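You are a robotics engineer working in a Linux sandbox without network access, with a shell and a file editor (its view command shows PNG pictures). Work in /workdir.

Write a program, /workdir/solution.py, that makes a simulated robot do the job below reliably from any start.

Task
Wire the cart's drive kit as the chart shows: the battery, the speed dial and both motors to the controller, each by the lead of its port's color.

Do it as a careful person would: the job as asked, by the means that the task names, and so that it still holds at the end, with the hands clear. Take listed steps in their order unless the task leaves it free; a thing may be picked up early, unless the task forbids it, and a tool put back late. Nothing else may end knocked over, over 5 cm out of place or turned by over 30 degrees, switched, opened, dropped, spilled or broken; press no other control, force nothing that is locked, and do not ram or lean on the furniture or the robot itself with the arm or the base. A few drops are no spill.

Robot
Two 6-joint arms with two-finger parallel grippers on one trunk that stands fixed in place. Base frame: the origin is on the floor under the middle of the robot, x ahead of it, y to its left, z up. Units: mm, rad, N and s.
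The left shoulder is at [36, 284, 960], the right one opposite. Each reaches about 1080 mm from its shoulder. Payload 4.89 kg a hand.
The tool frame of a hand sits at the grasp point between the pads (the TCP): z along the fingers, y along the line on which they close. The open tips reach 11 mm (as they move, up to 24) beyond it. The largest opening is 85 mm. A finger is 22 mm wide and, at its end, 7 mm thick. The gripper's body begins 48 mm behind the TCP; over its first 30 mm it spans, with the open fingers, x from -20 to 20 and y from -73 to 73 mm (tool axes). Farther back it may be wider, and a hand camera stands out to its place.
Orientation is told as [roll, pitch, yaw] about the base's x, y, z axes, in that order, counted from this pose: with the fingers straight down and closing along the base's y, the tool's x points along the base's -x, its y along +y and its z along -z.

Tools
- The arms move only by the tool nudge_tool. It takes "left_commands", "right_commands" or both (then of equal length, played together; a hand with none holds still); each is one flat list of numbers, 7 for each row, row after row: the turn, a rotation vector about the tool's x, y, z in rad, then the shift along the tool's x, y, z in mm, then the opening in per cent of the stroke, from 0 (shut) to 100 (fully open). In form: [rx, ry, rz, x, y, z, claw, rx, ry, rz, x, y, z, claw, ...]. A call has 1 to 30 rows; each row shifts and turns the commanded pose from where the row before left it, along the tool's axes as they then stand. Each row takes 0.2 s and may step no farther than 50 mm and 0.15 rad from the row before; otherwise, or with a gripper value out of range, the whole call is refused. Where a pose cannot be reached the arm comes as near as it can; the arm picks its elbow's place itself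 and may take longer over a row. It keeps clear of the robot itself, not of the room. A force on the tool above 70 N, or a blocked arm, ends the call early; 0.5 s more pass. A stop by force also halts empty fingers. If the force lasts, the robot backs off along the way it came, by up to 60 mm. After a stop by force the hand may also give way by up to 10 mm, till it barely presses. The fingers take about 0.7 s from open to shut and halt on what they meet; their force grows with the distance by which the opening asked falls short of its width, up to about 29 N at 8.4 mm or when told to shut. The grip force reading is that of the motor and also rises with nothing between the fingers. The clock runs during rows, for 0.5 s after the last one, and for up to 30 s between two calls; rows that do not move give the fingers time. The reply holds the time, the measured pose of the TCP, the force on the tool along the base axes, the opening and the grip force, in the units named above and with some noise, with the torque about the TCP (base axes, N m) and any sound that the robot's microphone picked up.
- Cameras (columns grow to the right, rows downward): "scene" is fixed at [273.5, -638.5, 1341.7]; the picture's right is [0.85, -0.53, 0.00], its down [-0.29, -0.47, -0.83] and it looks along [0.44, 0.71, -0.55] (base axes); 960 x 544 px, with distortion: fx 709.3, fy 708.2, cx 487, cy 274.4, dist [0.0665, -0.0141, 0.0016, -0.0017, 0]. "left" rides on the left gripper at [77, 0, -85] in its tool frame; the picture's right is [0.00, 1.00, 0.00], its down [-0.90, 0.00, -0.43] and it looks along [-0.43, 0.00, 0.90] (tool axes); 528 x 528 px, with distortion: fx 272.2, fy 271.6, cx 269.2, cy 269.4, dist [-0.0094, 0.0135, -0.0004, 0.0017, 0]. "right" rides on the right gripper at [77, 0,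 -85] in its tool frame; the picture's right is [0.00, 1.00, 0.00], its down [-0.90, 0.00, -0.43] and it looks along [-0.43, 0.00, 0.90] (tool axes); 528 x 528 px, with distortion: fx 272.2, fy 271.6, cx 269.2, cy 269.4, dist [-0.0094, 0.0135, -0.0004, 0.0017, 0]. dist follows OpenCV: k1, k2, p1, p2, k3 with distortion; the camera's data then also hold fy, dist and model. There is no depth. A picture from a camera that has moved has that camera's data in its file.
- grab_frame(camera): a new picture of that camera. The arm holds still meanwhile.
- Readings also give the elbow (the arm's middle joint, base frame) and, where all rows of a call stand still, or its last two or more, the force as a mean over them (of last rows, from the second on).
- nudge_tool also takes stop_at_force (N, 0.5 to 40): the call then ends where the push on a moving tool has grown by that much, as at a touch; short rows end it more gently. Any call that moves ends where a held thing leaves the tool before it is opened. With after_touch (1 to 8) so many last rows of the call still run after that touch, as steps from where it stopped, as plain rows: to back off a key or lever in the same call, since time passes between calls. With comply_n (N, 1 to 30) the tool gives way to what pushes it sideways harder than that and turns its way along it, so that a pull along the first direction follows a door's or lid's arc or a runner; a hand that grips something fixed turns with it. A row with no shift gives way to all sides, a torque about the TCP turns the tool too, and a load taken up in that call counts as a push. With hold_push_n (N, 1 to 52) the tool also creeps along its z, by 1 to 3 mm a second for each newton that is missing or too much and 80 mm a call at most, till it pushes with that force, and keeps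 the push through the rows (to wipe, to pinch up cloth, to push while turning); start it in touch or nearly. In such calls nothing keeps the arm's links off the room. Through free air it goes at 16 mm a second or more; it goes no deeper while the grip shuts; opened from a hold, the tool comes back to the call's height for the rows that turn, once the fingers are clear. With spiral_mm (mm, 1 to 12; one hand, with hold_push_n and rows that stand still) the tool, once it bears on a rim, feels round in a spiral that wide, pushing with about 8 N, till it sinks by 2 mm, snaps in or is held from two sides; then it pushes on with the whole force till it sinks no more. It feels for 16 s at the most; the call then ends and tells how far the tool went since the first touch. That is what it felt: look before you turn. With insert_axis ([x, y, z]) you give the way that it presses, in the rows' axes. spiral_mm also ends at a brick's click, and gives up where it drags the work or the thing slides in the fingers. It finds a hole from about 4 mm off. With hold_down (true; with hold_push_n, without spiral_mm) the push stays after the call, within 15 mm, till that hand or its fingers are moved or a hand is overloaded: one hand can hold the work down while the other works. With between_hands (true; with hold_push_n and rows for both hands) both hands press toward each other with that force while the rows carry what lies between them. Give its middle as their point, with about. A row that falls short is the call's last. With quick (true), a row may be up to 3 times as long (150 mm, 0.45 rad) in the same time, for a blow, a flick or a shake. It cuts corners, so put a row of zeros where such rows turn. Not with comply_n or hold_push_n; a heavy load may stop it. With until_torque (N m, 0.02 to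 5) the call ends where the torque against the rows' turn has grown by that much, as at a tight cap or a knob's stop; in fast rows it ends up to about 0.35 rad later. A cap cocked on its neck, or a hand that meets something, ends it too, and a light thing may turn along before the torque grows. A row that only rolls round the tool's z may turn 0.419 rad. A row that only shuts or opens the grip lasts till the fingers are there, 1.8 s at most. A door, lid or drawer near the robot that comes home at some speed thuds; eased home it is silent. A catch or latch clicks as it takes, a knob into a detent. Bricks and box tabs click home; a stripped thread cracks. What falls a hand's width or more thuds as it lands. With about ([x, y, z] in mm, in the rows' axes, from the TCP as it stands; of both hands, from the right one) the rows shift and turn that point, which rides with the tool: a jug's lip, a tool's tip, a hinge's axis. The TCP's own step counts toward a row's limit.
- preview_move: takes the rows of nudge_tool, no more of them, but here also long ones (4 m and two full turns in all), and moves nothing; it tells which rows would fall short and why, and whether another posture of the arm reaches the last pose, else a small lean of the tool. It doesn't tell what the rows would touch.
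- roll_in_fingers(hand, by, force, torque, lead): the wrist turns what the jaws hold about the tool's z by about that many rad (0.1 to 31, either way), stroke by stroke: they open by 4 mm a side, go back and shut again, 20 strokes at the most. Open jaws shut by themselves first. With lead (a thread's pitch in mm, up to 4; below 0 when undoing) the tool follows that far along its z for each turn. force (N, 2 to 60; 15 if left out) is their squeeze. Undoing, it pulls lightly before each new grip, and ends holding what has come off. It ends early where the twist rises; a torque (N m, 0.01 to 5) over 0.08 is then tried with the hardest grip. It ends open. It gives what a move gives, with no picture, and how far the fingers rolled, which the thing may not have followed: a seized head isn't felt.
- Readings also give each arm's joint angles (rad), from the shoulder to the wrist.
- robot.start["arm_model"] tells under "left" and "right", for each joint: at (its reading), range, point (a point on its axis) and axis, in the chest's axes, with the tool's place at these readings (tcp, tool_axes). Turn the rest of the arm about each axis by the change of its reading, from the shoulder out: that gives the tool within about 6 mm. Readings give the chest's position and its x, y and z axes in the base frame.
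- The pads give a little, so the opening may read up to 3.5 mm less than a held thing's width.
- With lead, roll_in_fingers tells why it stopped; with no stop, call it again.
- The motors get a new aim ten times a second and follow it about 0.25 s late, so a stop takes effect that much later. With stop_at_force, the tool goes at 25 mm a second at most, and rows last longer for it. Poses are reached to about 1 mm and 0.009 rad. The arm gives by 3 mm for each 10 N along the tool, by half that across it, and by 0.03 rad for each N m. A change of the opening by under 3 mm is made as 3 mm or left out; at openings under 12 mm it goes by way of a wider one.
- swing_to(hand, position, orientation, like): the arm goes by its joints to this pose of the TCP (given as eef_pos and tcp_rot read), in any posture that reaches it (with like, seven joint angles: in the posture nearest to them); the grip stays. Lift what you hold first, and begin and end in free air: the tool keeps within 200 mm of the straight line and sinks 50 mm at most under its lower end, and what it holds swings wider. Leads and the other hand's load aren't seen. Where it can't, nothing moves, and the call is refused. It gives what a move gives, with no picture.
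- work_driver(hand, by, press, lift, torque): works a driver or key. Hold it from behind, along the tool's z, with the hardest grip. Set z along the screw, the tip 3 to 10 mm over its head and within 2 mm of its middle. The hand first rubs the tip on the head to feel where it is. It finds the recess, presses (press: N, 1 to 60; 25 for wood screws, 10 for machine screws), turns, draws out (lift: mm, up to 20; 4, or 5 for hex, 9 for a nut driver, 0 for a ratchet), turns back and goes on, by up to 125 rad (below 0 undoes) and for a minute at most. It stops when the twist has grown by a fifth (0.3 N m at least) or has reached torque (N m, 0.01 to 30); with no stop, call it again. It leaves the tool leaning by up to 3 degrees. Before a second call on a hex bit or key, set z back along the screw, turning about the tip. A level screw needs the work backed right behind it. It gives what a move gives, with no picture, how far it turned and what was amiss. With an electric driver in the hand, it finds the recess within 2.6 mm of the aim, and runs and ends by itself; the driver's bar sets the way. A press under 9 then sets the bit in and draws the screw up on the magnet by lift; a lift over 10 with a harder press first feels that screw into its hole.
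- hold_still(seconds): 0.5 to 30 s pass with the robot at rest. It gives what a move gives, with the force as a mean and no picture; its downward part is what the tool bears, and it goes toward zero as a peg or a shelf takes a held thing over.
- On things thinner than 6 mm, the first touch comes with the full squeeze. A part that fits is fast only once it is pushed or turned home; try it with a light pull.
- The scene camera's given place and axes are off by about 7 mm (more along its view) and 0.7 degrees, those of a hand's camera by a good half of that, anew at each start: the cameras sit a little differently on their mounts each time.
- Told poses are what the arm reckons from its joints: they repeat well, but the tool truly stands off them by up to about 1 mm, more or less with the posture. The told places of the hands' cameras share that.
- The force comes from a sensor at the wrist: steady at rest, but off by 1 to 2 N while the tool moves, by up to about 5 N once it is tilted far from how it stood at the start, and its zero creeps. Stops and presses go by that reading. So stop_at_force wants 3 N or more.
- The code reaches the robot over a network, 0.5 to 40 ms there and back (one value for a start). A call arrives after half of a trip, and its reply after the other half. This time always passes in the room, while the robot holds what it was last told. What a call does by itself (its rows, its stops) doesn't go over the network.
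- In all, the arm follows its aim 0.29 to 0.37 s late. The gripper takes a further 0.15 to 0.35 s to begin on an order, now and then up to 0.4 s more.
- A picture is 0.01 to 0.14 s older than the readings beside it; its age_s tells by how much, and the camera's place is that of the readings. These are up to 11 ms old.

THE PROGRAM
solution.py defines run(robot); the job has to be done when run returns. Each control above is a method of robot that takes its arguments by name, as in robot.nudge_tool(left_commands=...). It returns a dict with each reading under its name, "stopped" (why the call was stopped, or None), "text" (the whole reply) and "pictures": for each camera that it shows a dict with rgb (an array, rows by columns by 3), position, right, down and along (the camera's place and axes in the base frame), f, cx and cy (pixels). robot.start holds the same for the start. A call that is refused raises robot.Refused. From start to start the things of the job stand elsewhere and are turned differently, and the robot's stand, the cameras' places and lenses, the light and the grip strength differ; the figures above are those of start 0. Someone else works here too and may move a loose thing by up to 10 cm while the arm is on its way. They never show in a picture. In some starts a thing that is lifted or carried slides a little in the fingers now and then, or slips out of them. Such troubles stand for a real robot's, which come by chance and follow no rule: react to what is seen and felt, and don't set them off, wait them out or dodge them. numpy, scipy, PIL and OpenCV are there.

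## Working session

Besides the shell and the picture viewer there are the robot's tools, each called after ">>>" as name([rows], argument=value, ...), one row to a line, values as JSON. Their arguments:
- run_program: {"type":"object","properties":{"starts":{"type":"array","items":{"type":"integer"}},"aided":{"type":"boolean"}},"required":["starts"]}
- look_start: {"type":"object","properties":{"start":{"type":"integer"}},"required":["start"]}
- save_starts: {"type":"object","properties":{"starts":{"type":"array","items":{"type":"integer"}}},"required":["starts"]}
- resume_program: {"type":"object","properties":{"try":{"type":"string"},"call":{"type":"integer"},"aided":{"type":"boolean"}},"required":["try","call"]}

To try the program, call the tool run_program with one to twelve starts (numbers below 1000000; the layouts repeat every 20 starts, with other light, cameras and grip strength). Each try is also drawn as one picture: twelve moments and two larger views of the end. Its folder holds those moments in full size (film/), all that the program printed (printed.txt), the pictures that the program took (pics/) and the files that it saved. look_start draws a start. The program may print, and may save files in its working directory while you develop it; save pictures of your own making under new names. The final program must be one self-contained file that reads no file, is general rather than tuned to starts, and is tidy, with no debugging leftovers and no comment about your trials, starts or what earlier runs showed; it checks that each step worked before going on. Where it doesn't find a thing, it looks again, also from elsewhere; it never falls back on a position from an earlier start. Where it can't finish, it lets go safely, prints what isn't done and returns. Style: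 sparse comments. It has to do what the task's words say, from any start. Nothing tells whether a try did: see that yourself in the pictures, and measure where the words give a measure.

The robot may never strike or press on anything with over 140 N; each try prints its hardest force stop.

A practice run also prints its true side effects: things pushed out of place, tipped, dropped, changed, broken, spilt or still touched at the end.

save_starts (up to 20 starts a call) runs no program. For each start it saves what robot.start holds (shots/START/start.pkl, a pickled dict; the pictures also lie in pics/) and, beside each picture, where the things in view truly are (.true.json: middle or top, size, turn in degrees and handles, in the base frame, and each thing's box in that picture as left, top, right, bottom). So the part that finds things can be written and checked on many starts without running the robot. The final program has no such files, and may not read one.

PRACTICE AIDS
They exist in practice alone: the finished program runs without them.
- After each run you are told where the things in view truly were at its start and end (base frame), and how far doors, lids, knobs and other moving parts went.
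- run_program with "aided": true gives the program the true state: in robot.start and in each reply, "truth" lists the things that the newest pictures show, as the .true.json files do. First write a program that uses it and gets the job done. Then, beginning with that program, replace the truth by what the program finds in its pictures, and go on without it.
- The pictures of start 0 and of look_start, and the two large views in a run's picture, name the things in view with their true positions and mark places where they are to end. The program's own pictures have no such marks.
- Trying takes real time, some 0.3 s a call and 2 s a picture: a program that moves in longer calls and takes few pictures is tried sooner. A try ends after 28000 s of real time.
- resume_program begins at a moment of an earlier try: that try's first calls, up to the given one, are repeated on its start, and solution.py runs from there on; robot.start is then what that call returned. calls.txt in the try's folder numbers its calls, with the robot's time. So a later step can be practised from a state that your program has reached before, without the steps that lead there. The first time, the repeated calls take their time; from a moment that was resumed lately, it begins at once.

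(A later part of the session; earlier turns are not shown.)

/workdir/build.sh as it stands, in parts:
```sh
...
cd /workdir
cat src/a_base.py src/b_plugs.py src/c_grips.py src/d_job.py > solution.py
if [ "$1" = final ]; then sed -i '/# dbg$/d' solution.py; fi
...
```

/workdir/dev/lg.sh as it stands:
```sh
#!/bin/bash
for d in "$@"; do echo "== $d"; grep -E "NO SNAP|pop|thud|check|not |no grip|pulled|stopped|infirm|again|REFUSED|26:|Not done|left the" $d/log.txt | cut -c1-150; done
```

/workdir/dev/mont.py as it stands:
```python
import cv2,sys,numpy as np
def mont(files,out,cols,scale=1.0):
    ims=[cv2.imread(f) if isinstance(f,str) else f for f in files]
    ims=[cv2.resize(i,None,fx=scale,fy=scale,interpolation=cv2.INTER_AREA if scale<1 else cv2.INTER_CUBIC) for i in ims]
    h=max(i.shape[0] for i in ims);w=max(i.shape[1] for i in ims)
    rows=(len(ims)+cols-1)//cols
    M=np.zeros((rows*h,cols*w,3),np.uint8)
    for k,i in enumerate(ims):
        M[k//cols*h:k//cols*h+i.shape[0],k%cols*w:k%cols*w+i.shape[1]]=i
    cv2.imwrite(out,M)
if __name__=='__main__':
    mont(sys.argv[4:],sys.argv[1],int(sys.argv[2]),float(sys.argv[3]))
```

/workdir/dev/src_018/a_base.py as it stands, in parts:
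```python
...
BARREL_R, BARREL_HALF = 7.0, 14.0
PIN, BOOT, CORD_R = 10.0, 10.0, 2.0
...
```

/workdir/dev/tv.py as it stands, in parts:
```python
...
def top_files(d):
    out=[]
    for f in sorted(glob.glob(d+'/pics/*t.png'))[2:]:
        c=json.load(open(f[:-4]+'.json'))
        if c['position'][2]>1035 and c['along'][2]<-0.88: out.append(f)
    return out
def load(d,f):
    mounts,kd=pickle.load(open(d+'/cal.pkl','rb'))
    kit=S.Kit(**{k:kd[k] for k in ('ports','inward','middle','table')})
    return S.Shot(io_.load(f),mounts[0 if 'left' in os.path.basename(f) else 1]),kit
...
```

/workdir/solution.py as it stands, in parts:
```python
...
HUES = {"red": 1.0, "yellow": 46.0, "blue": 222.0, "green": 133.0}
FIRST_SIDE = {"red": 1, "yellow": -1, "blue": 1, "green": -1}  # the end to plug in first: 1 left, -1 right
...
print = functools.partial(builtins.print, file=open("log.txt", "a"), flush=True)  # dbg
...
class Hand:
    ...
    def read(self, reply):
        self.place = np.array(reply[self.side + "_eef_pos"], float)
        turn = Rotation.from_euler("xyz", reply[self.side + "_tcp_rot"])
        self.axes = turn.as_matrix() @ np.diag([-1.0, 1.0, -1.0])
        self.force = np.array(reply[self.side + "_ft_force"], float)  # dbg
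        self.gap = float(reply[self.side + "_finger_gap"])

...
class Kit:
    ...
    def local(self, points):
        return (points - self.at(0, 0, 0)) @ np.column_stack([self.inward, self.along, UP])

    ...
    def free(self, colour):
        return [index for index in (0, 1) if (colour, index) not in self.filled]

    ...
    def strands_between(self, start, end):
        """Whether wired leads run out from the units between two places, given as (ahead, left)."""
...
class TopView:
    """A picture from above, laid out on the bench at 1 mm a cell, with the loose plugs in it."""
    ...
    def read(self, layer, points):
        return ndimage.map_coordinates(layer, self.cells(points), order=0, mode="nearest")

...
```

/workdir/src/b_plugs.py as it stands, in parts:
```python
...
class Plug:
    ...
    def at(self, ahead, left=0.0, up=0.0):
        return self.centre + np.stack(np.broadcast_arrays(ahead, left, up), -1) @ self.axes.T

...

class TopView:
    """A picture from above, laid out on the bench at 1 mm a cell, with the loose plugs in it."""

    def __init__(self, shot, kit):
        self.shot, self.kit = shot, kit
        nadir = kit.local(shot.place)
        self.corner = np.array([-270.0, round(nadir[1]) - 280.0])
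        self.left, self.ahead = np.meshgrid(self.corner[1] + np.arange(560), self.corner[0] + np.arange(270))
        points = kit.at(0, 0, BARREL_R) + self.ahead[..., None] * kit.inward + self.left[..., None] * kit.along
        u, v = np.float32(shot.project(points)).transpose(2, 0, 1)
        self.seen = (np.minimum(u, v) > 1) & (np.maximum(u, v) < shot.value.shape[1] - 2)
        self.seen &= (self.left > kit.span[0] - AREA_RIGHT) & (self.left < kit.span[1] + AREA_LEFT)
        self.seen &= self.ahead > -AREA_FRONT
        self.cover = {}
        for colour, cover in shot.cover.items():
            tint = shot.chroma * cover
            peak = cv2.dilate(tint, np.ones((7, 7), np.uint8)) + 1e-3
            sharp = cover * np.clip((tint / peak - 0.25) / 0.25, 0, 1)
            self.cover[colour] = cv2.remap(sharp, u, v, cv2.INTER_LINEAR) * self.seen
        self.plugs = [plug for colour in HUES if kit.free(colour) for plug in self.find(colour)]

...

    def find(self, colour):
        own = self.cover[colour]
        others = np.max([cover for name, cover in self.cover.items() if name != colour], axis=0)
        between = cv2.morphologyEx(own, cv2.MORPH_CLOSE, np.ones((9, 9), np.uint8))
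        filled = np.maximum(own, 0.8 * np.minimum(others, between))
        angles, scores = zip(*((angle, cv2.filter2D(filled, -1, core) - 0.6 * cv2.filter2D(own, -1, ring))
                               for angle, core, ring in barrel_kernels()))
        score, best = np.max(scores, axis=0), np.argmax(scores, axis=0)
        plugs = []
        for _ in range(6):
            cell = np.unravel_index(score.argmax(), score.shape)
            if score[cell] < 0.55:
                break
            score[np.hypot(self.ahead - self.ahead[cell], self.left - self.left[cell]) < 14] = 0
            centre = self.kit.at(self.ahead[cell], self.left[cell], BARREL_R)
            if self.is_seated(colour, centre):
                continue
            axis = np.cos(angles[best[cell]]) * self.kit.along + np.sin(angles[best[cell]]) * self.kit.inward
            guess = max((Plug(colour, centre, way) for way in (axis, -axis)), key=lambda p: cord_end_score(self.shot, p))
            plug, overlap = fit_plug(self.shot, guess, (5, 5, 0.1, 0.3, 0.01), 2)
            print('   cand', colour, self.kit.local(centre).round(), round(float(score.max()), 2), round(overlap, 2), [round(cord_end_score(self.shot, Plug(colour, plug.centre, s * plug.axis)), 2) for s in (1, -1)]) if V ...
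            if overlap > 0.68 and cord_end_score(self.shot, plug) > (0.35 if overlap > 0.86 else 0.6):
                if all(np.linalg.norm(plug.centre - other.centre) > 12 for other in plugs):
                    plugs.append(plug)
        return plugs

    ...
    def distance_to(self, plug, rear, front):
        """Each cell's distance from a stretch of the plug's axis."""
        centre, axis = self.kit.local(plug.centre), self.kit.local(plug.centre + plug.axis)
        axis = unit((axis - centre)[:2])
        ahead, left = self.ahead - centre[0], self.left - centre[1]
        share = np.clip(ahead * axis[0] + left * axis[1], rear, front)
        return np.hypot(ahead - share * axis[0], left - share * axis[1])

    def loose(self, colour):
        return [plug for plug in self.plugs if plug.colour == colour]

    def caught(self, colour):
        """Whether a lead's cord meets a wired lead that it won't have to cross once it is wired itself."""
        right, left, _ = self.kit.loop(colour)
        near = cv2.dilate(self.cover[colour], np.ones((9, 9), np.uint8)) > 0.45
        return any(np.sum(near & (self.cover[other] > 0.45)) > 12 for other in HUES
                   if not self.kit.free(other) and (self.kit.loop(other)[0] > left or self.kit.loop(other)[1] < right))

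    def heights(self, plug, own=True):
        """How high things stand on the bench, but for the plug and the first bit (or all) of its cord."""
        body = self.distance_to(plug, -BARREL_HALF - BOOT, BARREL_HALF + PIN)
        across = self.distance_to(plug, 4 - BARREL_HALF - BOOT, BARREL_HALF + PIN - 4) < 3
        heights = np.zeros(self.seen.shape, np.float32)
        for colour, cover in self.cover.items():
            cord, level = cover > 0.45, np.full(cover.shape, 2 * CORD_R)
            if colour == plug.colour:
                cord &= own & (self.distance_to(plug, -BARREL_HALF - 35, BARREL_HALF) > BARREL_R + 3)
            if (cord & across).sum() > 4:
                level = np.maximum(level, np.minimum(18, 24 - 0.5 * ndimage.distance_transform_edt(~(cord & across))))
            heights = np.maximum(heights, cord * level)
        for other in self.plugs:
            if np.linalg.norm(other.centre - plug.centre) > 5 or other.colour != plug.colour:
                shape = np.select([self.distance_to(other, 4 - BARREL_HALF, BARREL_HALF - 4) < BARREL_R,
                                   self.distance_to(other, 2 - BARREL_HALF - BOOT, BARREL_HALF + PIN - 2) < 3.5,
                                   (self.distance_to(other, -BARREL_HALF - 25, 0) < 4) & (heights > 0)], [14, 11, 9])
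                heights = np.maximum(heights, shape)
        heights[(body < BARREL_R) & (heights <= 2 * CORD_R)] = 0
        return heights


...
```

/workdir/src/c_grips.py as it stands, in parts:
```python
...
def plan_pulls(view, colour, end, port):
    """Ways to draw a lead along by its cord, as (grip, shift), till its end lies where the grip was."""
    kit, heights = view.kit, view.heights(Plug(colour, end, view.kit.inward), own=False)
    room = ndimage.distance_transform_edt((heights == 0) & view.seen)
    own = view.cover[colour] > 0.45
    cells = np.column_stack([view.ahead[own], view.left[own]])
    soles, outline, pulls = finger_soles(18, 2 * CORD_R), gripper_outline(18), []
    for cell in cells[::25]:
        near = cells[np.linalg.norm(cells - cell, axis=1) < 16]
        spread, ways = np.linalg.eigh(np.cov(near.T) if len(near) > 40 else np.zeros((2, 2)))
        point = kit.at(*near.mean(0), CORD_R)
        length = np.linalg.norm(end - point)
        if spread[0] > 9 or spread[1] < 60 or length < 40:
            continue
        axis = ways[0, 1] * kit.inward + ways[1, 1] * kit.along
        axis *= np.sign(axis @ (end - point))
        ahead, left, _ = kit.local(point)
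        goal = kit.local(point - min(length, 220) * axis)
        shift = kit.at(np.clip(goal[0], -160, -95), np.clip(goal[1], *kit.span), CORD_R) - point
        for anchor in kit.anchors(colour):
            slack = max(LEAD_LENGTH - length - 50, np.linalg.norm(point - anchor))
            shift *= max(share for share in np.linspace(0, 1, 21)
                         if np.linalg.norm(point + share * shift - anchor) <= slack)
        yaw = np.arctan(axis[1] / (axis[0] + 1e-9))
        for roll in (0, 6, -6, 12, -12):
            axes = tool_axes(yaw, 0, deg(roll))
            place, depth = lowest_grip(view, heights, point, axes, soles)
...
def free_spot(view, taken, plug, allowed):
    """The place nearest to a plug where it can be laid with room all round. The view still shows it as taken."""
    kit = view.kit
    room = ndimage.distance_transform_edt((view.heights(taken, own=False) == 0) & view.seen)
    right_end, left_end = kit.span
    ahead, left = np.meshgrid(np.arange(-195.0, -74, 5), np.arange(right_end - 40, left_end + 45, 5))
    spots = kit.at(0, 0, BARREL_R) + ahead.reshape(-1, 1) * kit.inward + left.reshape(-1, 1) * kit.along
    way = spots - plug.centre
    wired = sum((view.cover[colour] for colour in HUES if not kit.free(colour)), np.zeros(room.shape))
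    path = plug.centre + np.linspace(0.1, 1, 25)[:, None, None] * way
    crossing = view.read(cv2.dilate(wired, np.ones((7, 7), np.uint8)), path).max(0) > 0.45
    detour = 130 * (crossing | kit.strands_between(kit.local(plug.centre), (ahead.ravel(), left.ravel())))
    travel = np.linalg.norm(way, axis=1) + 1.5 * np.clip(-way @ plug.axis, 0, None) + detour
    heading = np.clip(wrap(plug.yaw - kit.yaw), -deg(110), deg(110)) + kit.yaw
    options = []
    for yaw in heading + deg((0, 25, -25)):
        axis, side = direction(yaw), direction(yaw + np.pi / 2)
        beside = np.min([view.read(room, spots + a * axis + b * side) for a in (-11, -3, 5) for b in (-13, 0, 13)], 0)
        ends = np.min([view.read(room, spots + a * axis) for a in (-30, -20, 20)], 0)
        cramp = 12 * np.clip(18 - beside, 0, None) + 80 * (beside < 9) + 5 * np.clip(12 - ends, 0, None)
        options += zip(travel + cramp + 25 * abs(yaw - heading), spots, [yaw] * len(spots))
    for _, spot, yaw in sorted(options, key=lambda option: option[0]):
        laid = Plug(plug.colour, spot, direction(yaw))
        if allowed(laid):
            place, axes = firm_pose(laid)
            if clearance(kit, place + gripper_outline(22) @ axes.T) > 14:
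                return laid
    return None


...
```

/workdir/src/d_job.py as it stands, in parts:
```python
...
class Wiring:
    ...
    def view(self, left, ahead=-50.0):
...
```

View /workdir/v/a.jpg

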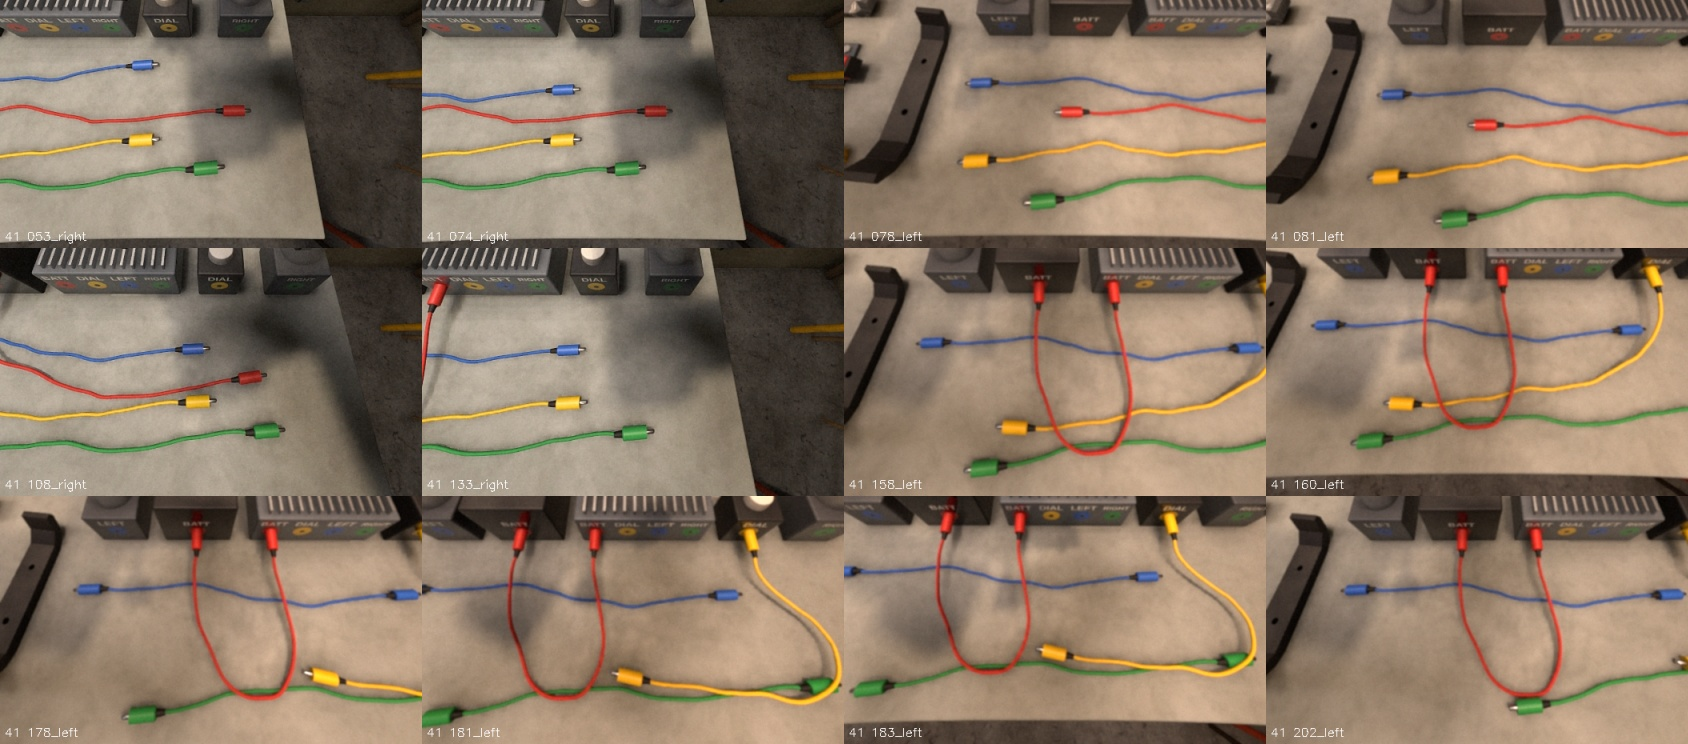

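```bash
cd /workdir && cat > dev/caught.py <<'E'
import sys,glob,ast,os,cv2,numpy as np; sys.path[:0]=['dev','.']
import solution as S
from tv import top_files,load
from mont import mont
out=[]
for d in sys.argv[1:]:
    L=open(d+'/log.txt').read().splitlines(); fs=top_files(d); i=-1
    for k,l in enumerate(L):
        if l.startswith('view'): i+=1
        if l.strip()=='caught':
            ps=ast.literal_eval(L[k-1][L[k-1].index('['):]); c=[n for n in S.HUES if n[0]==ps[0][0]][0]
            shot,kit=load(d,fs[i]); order=list(S.HUES)
            kit.filled={(n,j) for n in order[:order.index(c)] for j in (0,1)}|{(c,0 if S.FIRST_SIDE[c]<0 else 1)}
            v=S.TopView(shot,kit)
            near=cv2.dilate(v.cover[c],np.ones((9,9),np.uint8))>.45
            print(d,i,c,ps[0],{o:int(np.sum(near&(v.cover[o]>.45))) for o in order[:order.index(c)]})
            im=np.zeros(v.seen.shape+(3,),np.uint8)
            for n,col in zip(order,((0,0,255),(0,255,255),(255,80,0),(0,255,0))): im[v.cover[n]>.45]=col
            out.append(im[::-1,::-1].copy())
mont(out,'v/a.jpg',3,1)
os.remove('log.txt')
E
python dev/caught.py runs/019_start4*
```

```text
runs/019_start40 9 yellow ('y', -83, 197, 70) {'red': 331}
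runs/019_start40 12 yellow ('y', -93, -19, 51) {'red': 156}
runs/019_start40 19 green ('g', -199, 91, 90) {'red': 89, 'yellow': 128, 'blue': 0}
runs/019_start41 6 yellow ('y', -171, 188, 88) {'red': 359}
runs/019_start41 9 yellow ('y', -173, 12, 79) {'red': 240}
runs/019_start41 19 green ('g', -201, 77, 96) {'red': 77, 'yellow': 185, 'blue': 0}
runs/019_start42 6 yellow ('y', -68, 143, 87) {'red': 200}
runs/019_start42 9 yellow ('y', -84, 11, 66) {'red': 136}
runs/019_start42 18 green ('g', -173, 107, 90) {'red': 157, 'yellow': 112, 'blue': 0}
runs/019_start42 20 green ('g', -167, 77, 92) {'red': 53, 'yellow': 96, 'blue': 0}
runs/019_start47 8 yellow ('y', -139, 202, 80) {'red': 117}
```

View /workdir/v/a.jpg

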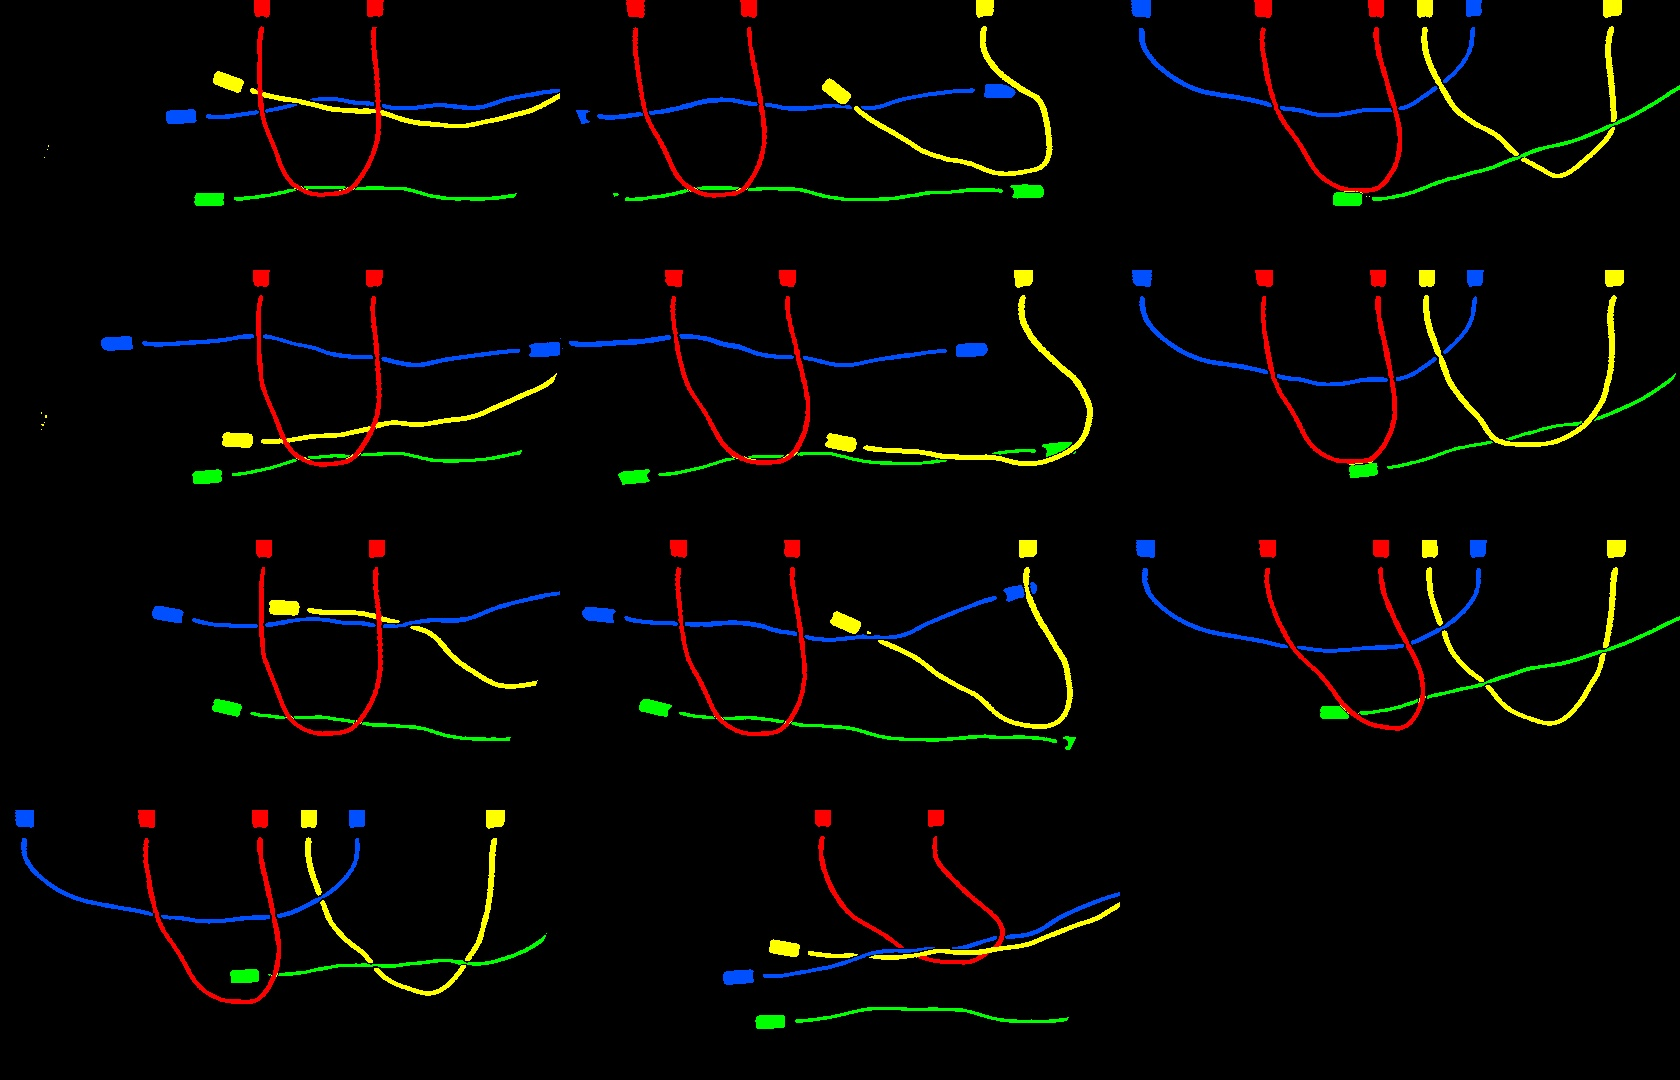

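```bash
cd /workdir && cat > /tmp/z.py <<'E'
import sys,os,cv2,numpy as np; sys.path[:0]=['dev','.']
import solution as S
from tv import top_files,load
d='runs/019_start41'; shot,kit=load(d,top_files(d)[9]); v=S.TopView(shot,kit)
near=cv2.dilate(v.cover['yellow'],np.ones((9,9),np.uint8))>.45
m=near&(v.cover['red']>.45)
print(np.unique(np.column_stack([v.ahead[m],v.left[m]])//15*15,axis=0))
im=np.dstack([v.cover['green'],v.cover['yellow'],v.cover['red']])*255
cv2.imwrite('v/a.png',cv2.resize(im.astype('uint8')[::-1,::-1][:230,130:500],None,fx=3,fy=3,interpolation=cv2.INTER_NEAREST))
E
python /tmp/z.py; rm -f log.txt
```

```text
[[-195.   45.]
 [-195.   60.]
 [-195.   90.]
 [-195.  105.]
 [-195.  120.]
 [-180.   45.]]
```

View /workdir/v/a.png

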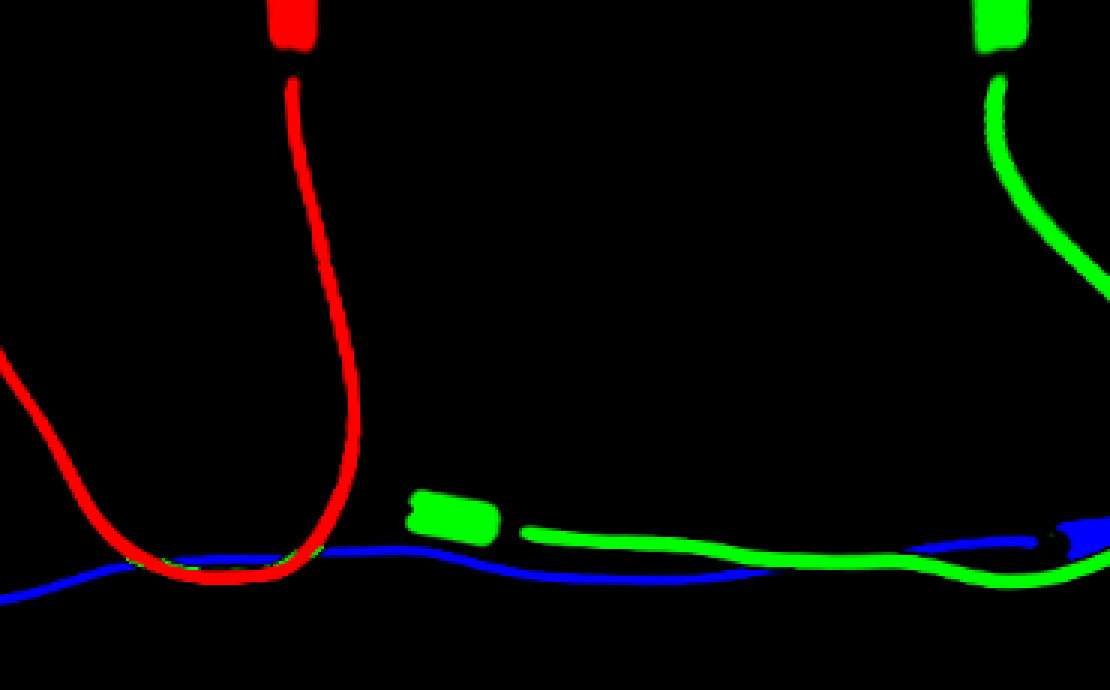

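```bash
cd /workdir && cp -r src dev/src_019 && python - <<'E'
import re
def sub(path, old, new):
    s=open(path).read(); assert s.count(old)==1,(path,old,s.count(old)); open(path,'w').write(s.replace(old,new))
b='src/b_plugs.py'; c='src/c_grips.py'; d='src/d_job.py'
sub(b,'''class TopView:
''','''def grown(mask, by):
    return cv2.dilate(np.uint8(mask), np.ones((2 * by + 1, 2 * by + 1), np.uint8)) > 0


def without_specks(mask):
    labels, _ = ndimage.label(ndimage.binary_opening(mask, np.ones((2, 2))), np.ones((3, 3)))
    return mask & grown((labels > 0) & (np.bincount(labels.ravel())[labels] >= 30), 1)


class TopView:
''')
sub(b,'''        self.plugs = [plug for colour in HUES if''','''        self.lead = {colour: without_specks(cover > 0.45) for colour, cover in self.cover.items()}
        self.plugs = [plug for colour in HUES if''')
sub(b,'''    def find(self, colour):
        own = self.cover''','''    def places(self, mask):
        return np.column_stack([self.ahead[mask], self.left[mask]])

    def crosses(self, colour, start, ends):
        """Whether the straight lines from a place to others cross a lead."""
        lines = start + np.linspace(0.1, 1, 40)[:, None, None] * (ends - start)
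        return self.read(grown(self.lead[colour], 3), lines).any(0)

    def find(self, colour):
        own = self.cover''')
sub(b,'''        near = cv2.dilate(self.cover[colour], np.ones((9, 9), np.uint8)) > 0.45
        return any(np.sum(near & (self.cover[other] > 0.45)) > 12 for other in HUES
''','''        near = grown(self.lead[colour], 4)
        return any(np.sum(near & self.lead[other]) > 12 for other in HUES
''')
sub(c,'''    own = view.cover[colour] > 0.45
    cells = np.column_stack([view.ahead[own], view.left[own]])
''','''    cells = view.places(view.lead[colour])
    meetings = [view.places(view.lead[colour] & grown(view.lead[other], 3))
                for other in HUES if other != colour and kit.free(other)]
''')
sub(c,'''        if spread[0] > 9 or spread[1] < 60 or length < 40:
            continue
''','''        if spread[0] > 9 or spread[1] < 60 or length < 40:
            continue
        # A cord that meets this one on both sides of the grip may lie hidden under it.
        sides = [(met - cell)[np.linalg.norm(met - cell, axis=1) < 70] @ ways[:, 1] for met in meetings]
        if any((side < 0).any() and (side > 0).any() for side in sides):
            continue
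''')
sub(c,'''    wired = sum((view.cover[colour] for colour in HUES if not kit.free(colour)), np.zeros(room.shape))
    path = plug.centre + np.linspace(0.1, 1, 25)[:, None, None] * way
    crossing = view.read(cv2.dilate(wired, np.ones((7, 7), np.uint8)), path).max(0) > 0.45
    detour = 130 * (crossing | kit.strands_between(kit.local(plug.centre), (ahead.ravel(), left.ravel())))
    travel = np.linalg.norm(way, axis=1) + 1.5 * np.clip(-way @ plug.axis, 0, None) + detour
''','''    over_wired = kit.strands_between(kit.local(plug.centre), (ahead.ravel(), left.ravel()))
    travel = np.linalg.norm(way, axis=1) + 1.5 * np.clip(-way @ plug.axis, 0, None)
    travel += 2 * np.clip(-165 - ahead.ravel(), 0, None)
    order = list(HUES)
    for colour in order:
        if not kit.free(colour):
            over_wired |= view.crosses(colour, plug.centre, spots)
        elif order.index(colour) < order.index(plug.colour):
            # A lead that is wired sooner would drag this one along if it lay on top.
            travel += 170 * (view.crosses(colour, plug.centre, spots) | view.crosses(colour, plug.at(-70), spots))
    travel += 130 * over_wired
''')
sub(d,'''            own = view.cover[colour] > 0.45
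''','''            own = view.lead[colour]
''')
E
./build.sh; rm -f log.txt
cat > dev/spots.py <<'E'
import sys,glob,ast,os,re,cv2,numpy as np; sys.path[:0]=['dev','.']
import solution as S
from tv import top_files,load
from mont import mont
out=[]
for d in sys.argv[1:]:
    L=open(d+'/log.txt').read().splitlines(); fs=top_files(d); i=-1
    for k,l in enumerate(L):
        if l.startswith('view left 200'): break
        if l.startswith('view'): i+=1; side=1 if int(l.split()[2])>0 else -1
        if ' grip (' in l: c=l.split()[0]
        if l.startswith('  lay (') and c!='red':
            old=[float(x) for x in re.findall(r'-?\d+\.?',l)]
            shot,kit=load(d,fs[i]); v=S.TopView(shot,kit)
            plug=max(v.loose(c),key=lambda p:side*p.centre[1])
            a=kit.local(plug.centre)[0]
            now=S.Plug(c,plug.centre+(-55-a if a>-40 else 0)*kit.inward,plug.axis)
            red_end=kit.local(kit.ports['red'][1])[1]
            def ok(p):
                a,y,_=kit.local(p.centre)
                return a<=-70 and not(c=='blue' and side>0 and y<red_end+MARGIN) and not(side>0 and y<kit.local(now.centre)[1]-20)
            MARGIN=float(os.environ.get('M',80))
            g=S.free_spot(v,plug,now,ok)
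            new=kit.local(g.centre)[:2].round()
            if np.linalg.norm(new-old[:2])<12 and old[0]>-100: continue
            print(d,c,kit.local(plug.centre)[:2].round(),'old',old[:2],'new',new,round(np.degrees(g.yaw)))
            im=np.zeros(v.seen.shape+(3,),np.uint8)
            for n,col in zip(S.HUES,((0,0,255),(0,255,255),(255,80,0),(0,255,0))): im[v.lead[n]]=col
            p,q=v.cells(g.at(np.array([-24.,24])))[:,::-1].round().astype(int).tolist(); cv2.line(im,p,q,(255,255,255),2)
            im=im[::-1,::-1][:240,120:470].copy(); cv2.putText(im,d.split('start')[1],(5,15),0,.5,(255,255,255),1); out.append(im)
mont(out,'v/a.jpg',4,1)
os.remove('log.txt')
E
python dev/spots.py runs/019_start4* runs/017_start{8,10,11,12,15,16,19} runs/016_start{3,4,5,6} runs/018_start3{3,8}
```

```text
runs/019_start40 blue [-119.  209.] old [-120.0, 243.0] new [-120.  243.] 92
runs/019_start47 blue [-41. 157.] old [-165.0, 247.0] new [-120.  317.] 62
runs/017_start8 blue [-87. 202.] old [-160.0, 272.0] new [-75. 317.] 63
runs/017_start10 blue [ -49. -126.] old [-170.0, -247.0] new [ -85. -132.] -82
runs/017_start15 blue [-73. 141.] old [-155.0, 242.0] new [-105.  272.] 87
runs/017_start16 blue [ -31. -114.] old [-75.0, -163.0] new [-75. -98.] -65
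runs/017_start19 blue [-54. 145.] old [-130.0, 247.0] new [-85. 277.] 89
runs/016_start6 blue [-74. 192.] old [-125.0, 242.0] new [-125.  242.] 99
runs/018_start33 blue [ -17. -149.] old [-170.0, -253.0] new [-110. -183.] -84
runs/018_start33 blue [-93. 141.] old [-125.0, 242.0] new [-145.  242.] 71
```

View /workdir/v/a.jpg

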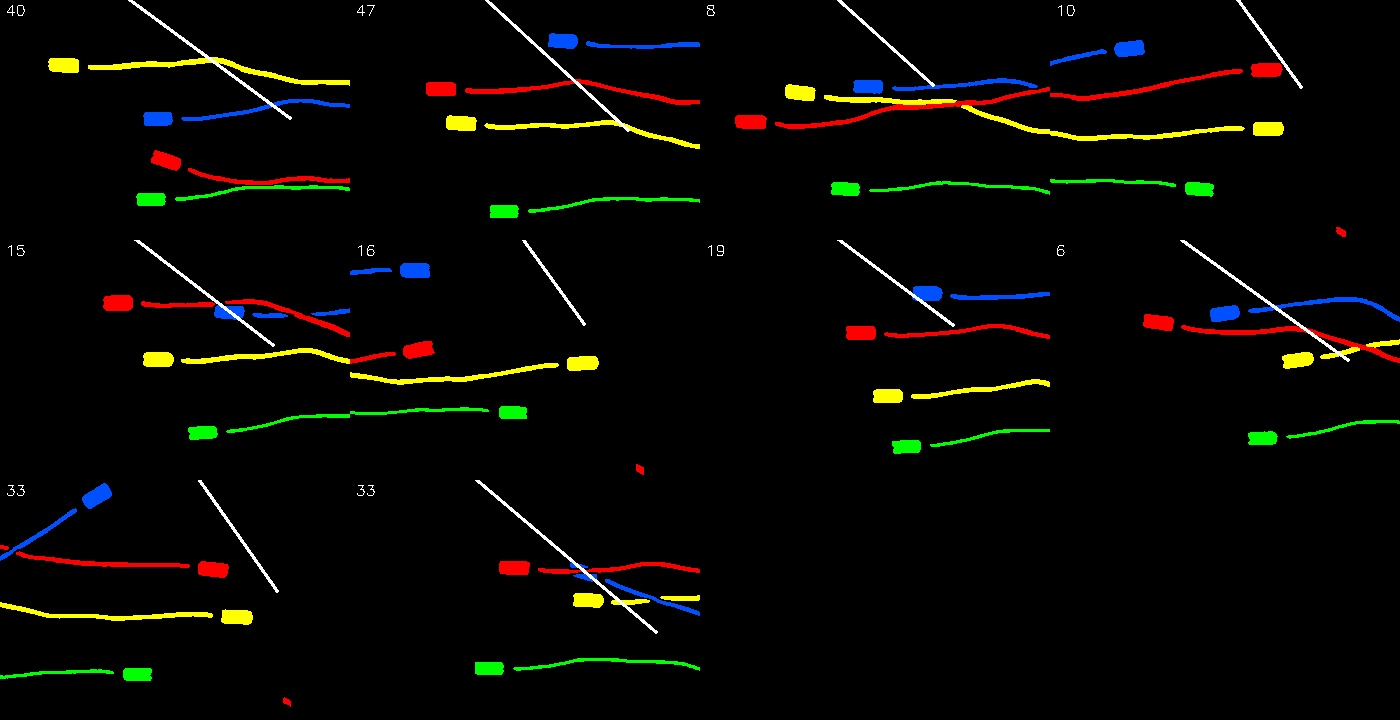

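```bash
cd /workdir && python - <<'E'
def sub(path, old, new):
    s=open(path).read(); assert s.count(old)==1,(path,old,s.count(old)); open(path,'w').write(s.replace(old,new))
b='src/b_plugs.py'; c='src/c_grips.py'; d='src/d_job.py'
sub(b,'''    def heights(self, plug, own=True):
        """How high things stand on the bench, but for the plug and the first bit (or all) of its cord."""''',
'''    def heights(self, plug, ignore=()):
        """How high things stand on the bench, but for the plug, the first bit of its cord and ignored cords."""''')
sub(b,'''            cord, level = cover > 0.45, np.full(cover.shape, 2 * CORD_R)
            if colour == plug.colour:
                cord &= own & (self.distance_to(plug, -BARREL_HALF - 35, BARREL_HALF) > BARREL_R + 3)
''','''            cord, level = (cover > 0.45) & (colour not in ignore), np.full(cover.shape, 2 * CORD_R)
            if colour == plug.colour:
                cord &= self.distance_to(plug, -BARREL_HALF - 35, BARREL_HALF) > BARREL_R + 3
''')
sub(c,'''view.heights(Plug(colour, end, view.kit.inward), own=False)''','''view.heights(Plug(colour, end, view.kit.inward), [colour])''')
s=open(c).read()
a=s.index("    room = ndimage.distance_transform_edt((view.heights(taken"); e=s.index("    heading = np.clip(")
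s=s[:a]+'''    sooner = [colour for colour in list(HUES)[:list(HUES).index(plug.colour)] if kit.free(colour)]
    room = ndimage.distance_transform_edt((view.heights(taken, [plug.colour, *sooner]) == 0) & view.seen)
    right_end, left_end = kit.span
    ahead, left = np.reshape(np.meshgrid(np.arange(-195.0, -74, 5), np.arange(right_end - 40, left_end + 45, 5)), (2, -1))
    spots = kit.at(0, 0, BARREL_R) + ahead[:, None] * kit.inward + left[:, None] * kit.along
    way = spots - plug.centre
    over_wired = kit.strands_between(kit.local(plug.centre), (ahead, left))
    for colour in HUES:
        if not kit.free(colour):
            over_wired |= view.crosses(colour, plug.centre, spots)
    travel = (np.linalg.norm(way, axis=1) + 1.5 * np.clip(-way @ plug.axis, 0, None) + 130 * over_wired
              + 2 * np.clip(-165 - ahead, 0, None))
    for colour in sooner:
        # A lead that is wired sooner would drag this one along if it lay on top.
        travel += 200 * (view.crosses(colour, plug.centre, spots) | view.crosses(colour, plug.at(-70), spots))
        travel += 12 * np.clip(18 - view.read(ndimage.distance_transform_edt(~view.lead[colour]), spots), 0, None)
'''+s[e:]
open(c,'w').write(s)
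s=open('dev/spots.py').read()
s=s.replace("v.cells(g.at(np.array([-24.,24])))[:,::-1]","v.cells(g.at(np.array([-24.,24]))).T[:,::-1]").replace("if np.linalg.norm(new-old[:2])<12 and old[0]>-100","if np.linalg.norm(new-old[:2])<7 and old[0]>-100")
open('dev/spots.py','w').write(s)
E
./build.sh; rm -f log.txt
python dev/spots.py runs/019_start4* runs/017_start{8,10,11,12,15,16,19} runs/016_start{3,4,5,6} runs/018_start3{3,8}
```

```text
runs/019_start40 blue [-119.  209.] old [-120.0, 243.0] new [-120.  243.] 92
runs/019_start42 blue [-56. 218.] old [-75.0, 252.0] new [-85. 242.] 90
runs/019_start47 blue [-41. 157.] old [-165.0, 247.0] new [-120.  317.] 62
runs/017_start8 blue [-87. 202.] old [-160.0, 272.0] new [-75. 317.] 63
runs/017_start10 blue [ -49. -126.] old [-170.0, -247.0] new [ -75. -117.] -57
runs/017_start12 blue [-29. 226.] old [-75.0, 262.0] new [-80. 257.] 80
runs/017_start12 blue [-27. 226.] old [-75.0, 262.0] new [-80. 257.] 78
runs/017_start12 blue [-23. 224.] old [-75.0, 262.0] new [-80. 252.] 76
runs/017_start15 blue [-73. 141.] old [-155.0, 242.0] new [-105.  272.] 87
runs/017_start16 blue [ -31. -114.] old [-75.0, -163.0] new [-75. -98.] -65
runs/017_start19 blue [-54. 145.] old [-130.0, 247.0] new [-85. 277.] 89
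runs/016_start6 blue [-74. 192.] old [-125.0, 242.0] new [-125.  242.] 99
runs/018_start33 blue [ -17. -149.] old [-170.0, -253.0] new [-105. -178.] -59
runs/018_start33 blue [-93. 141.] old [-125.0, 242.0] new [-145.  242.] 71
```

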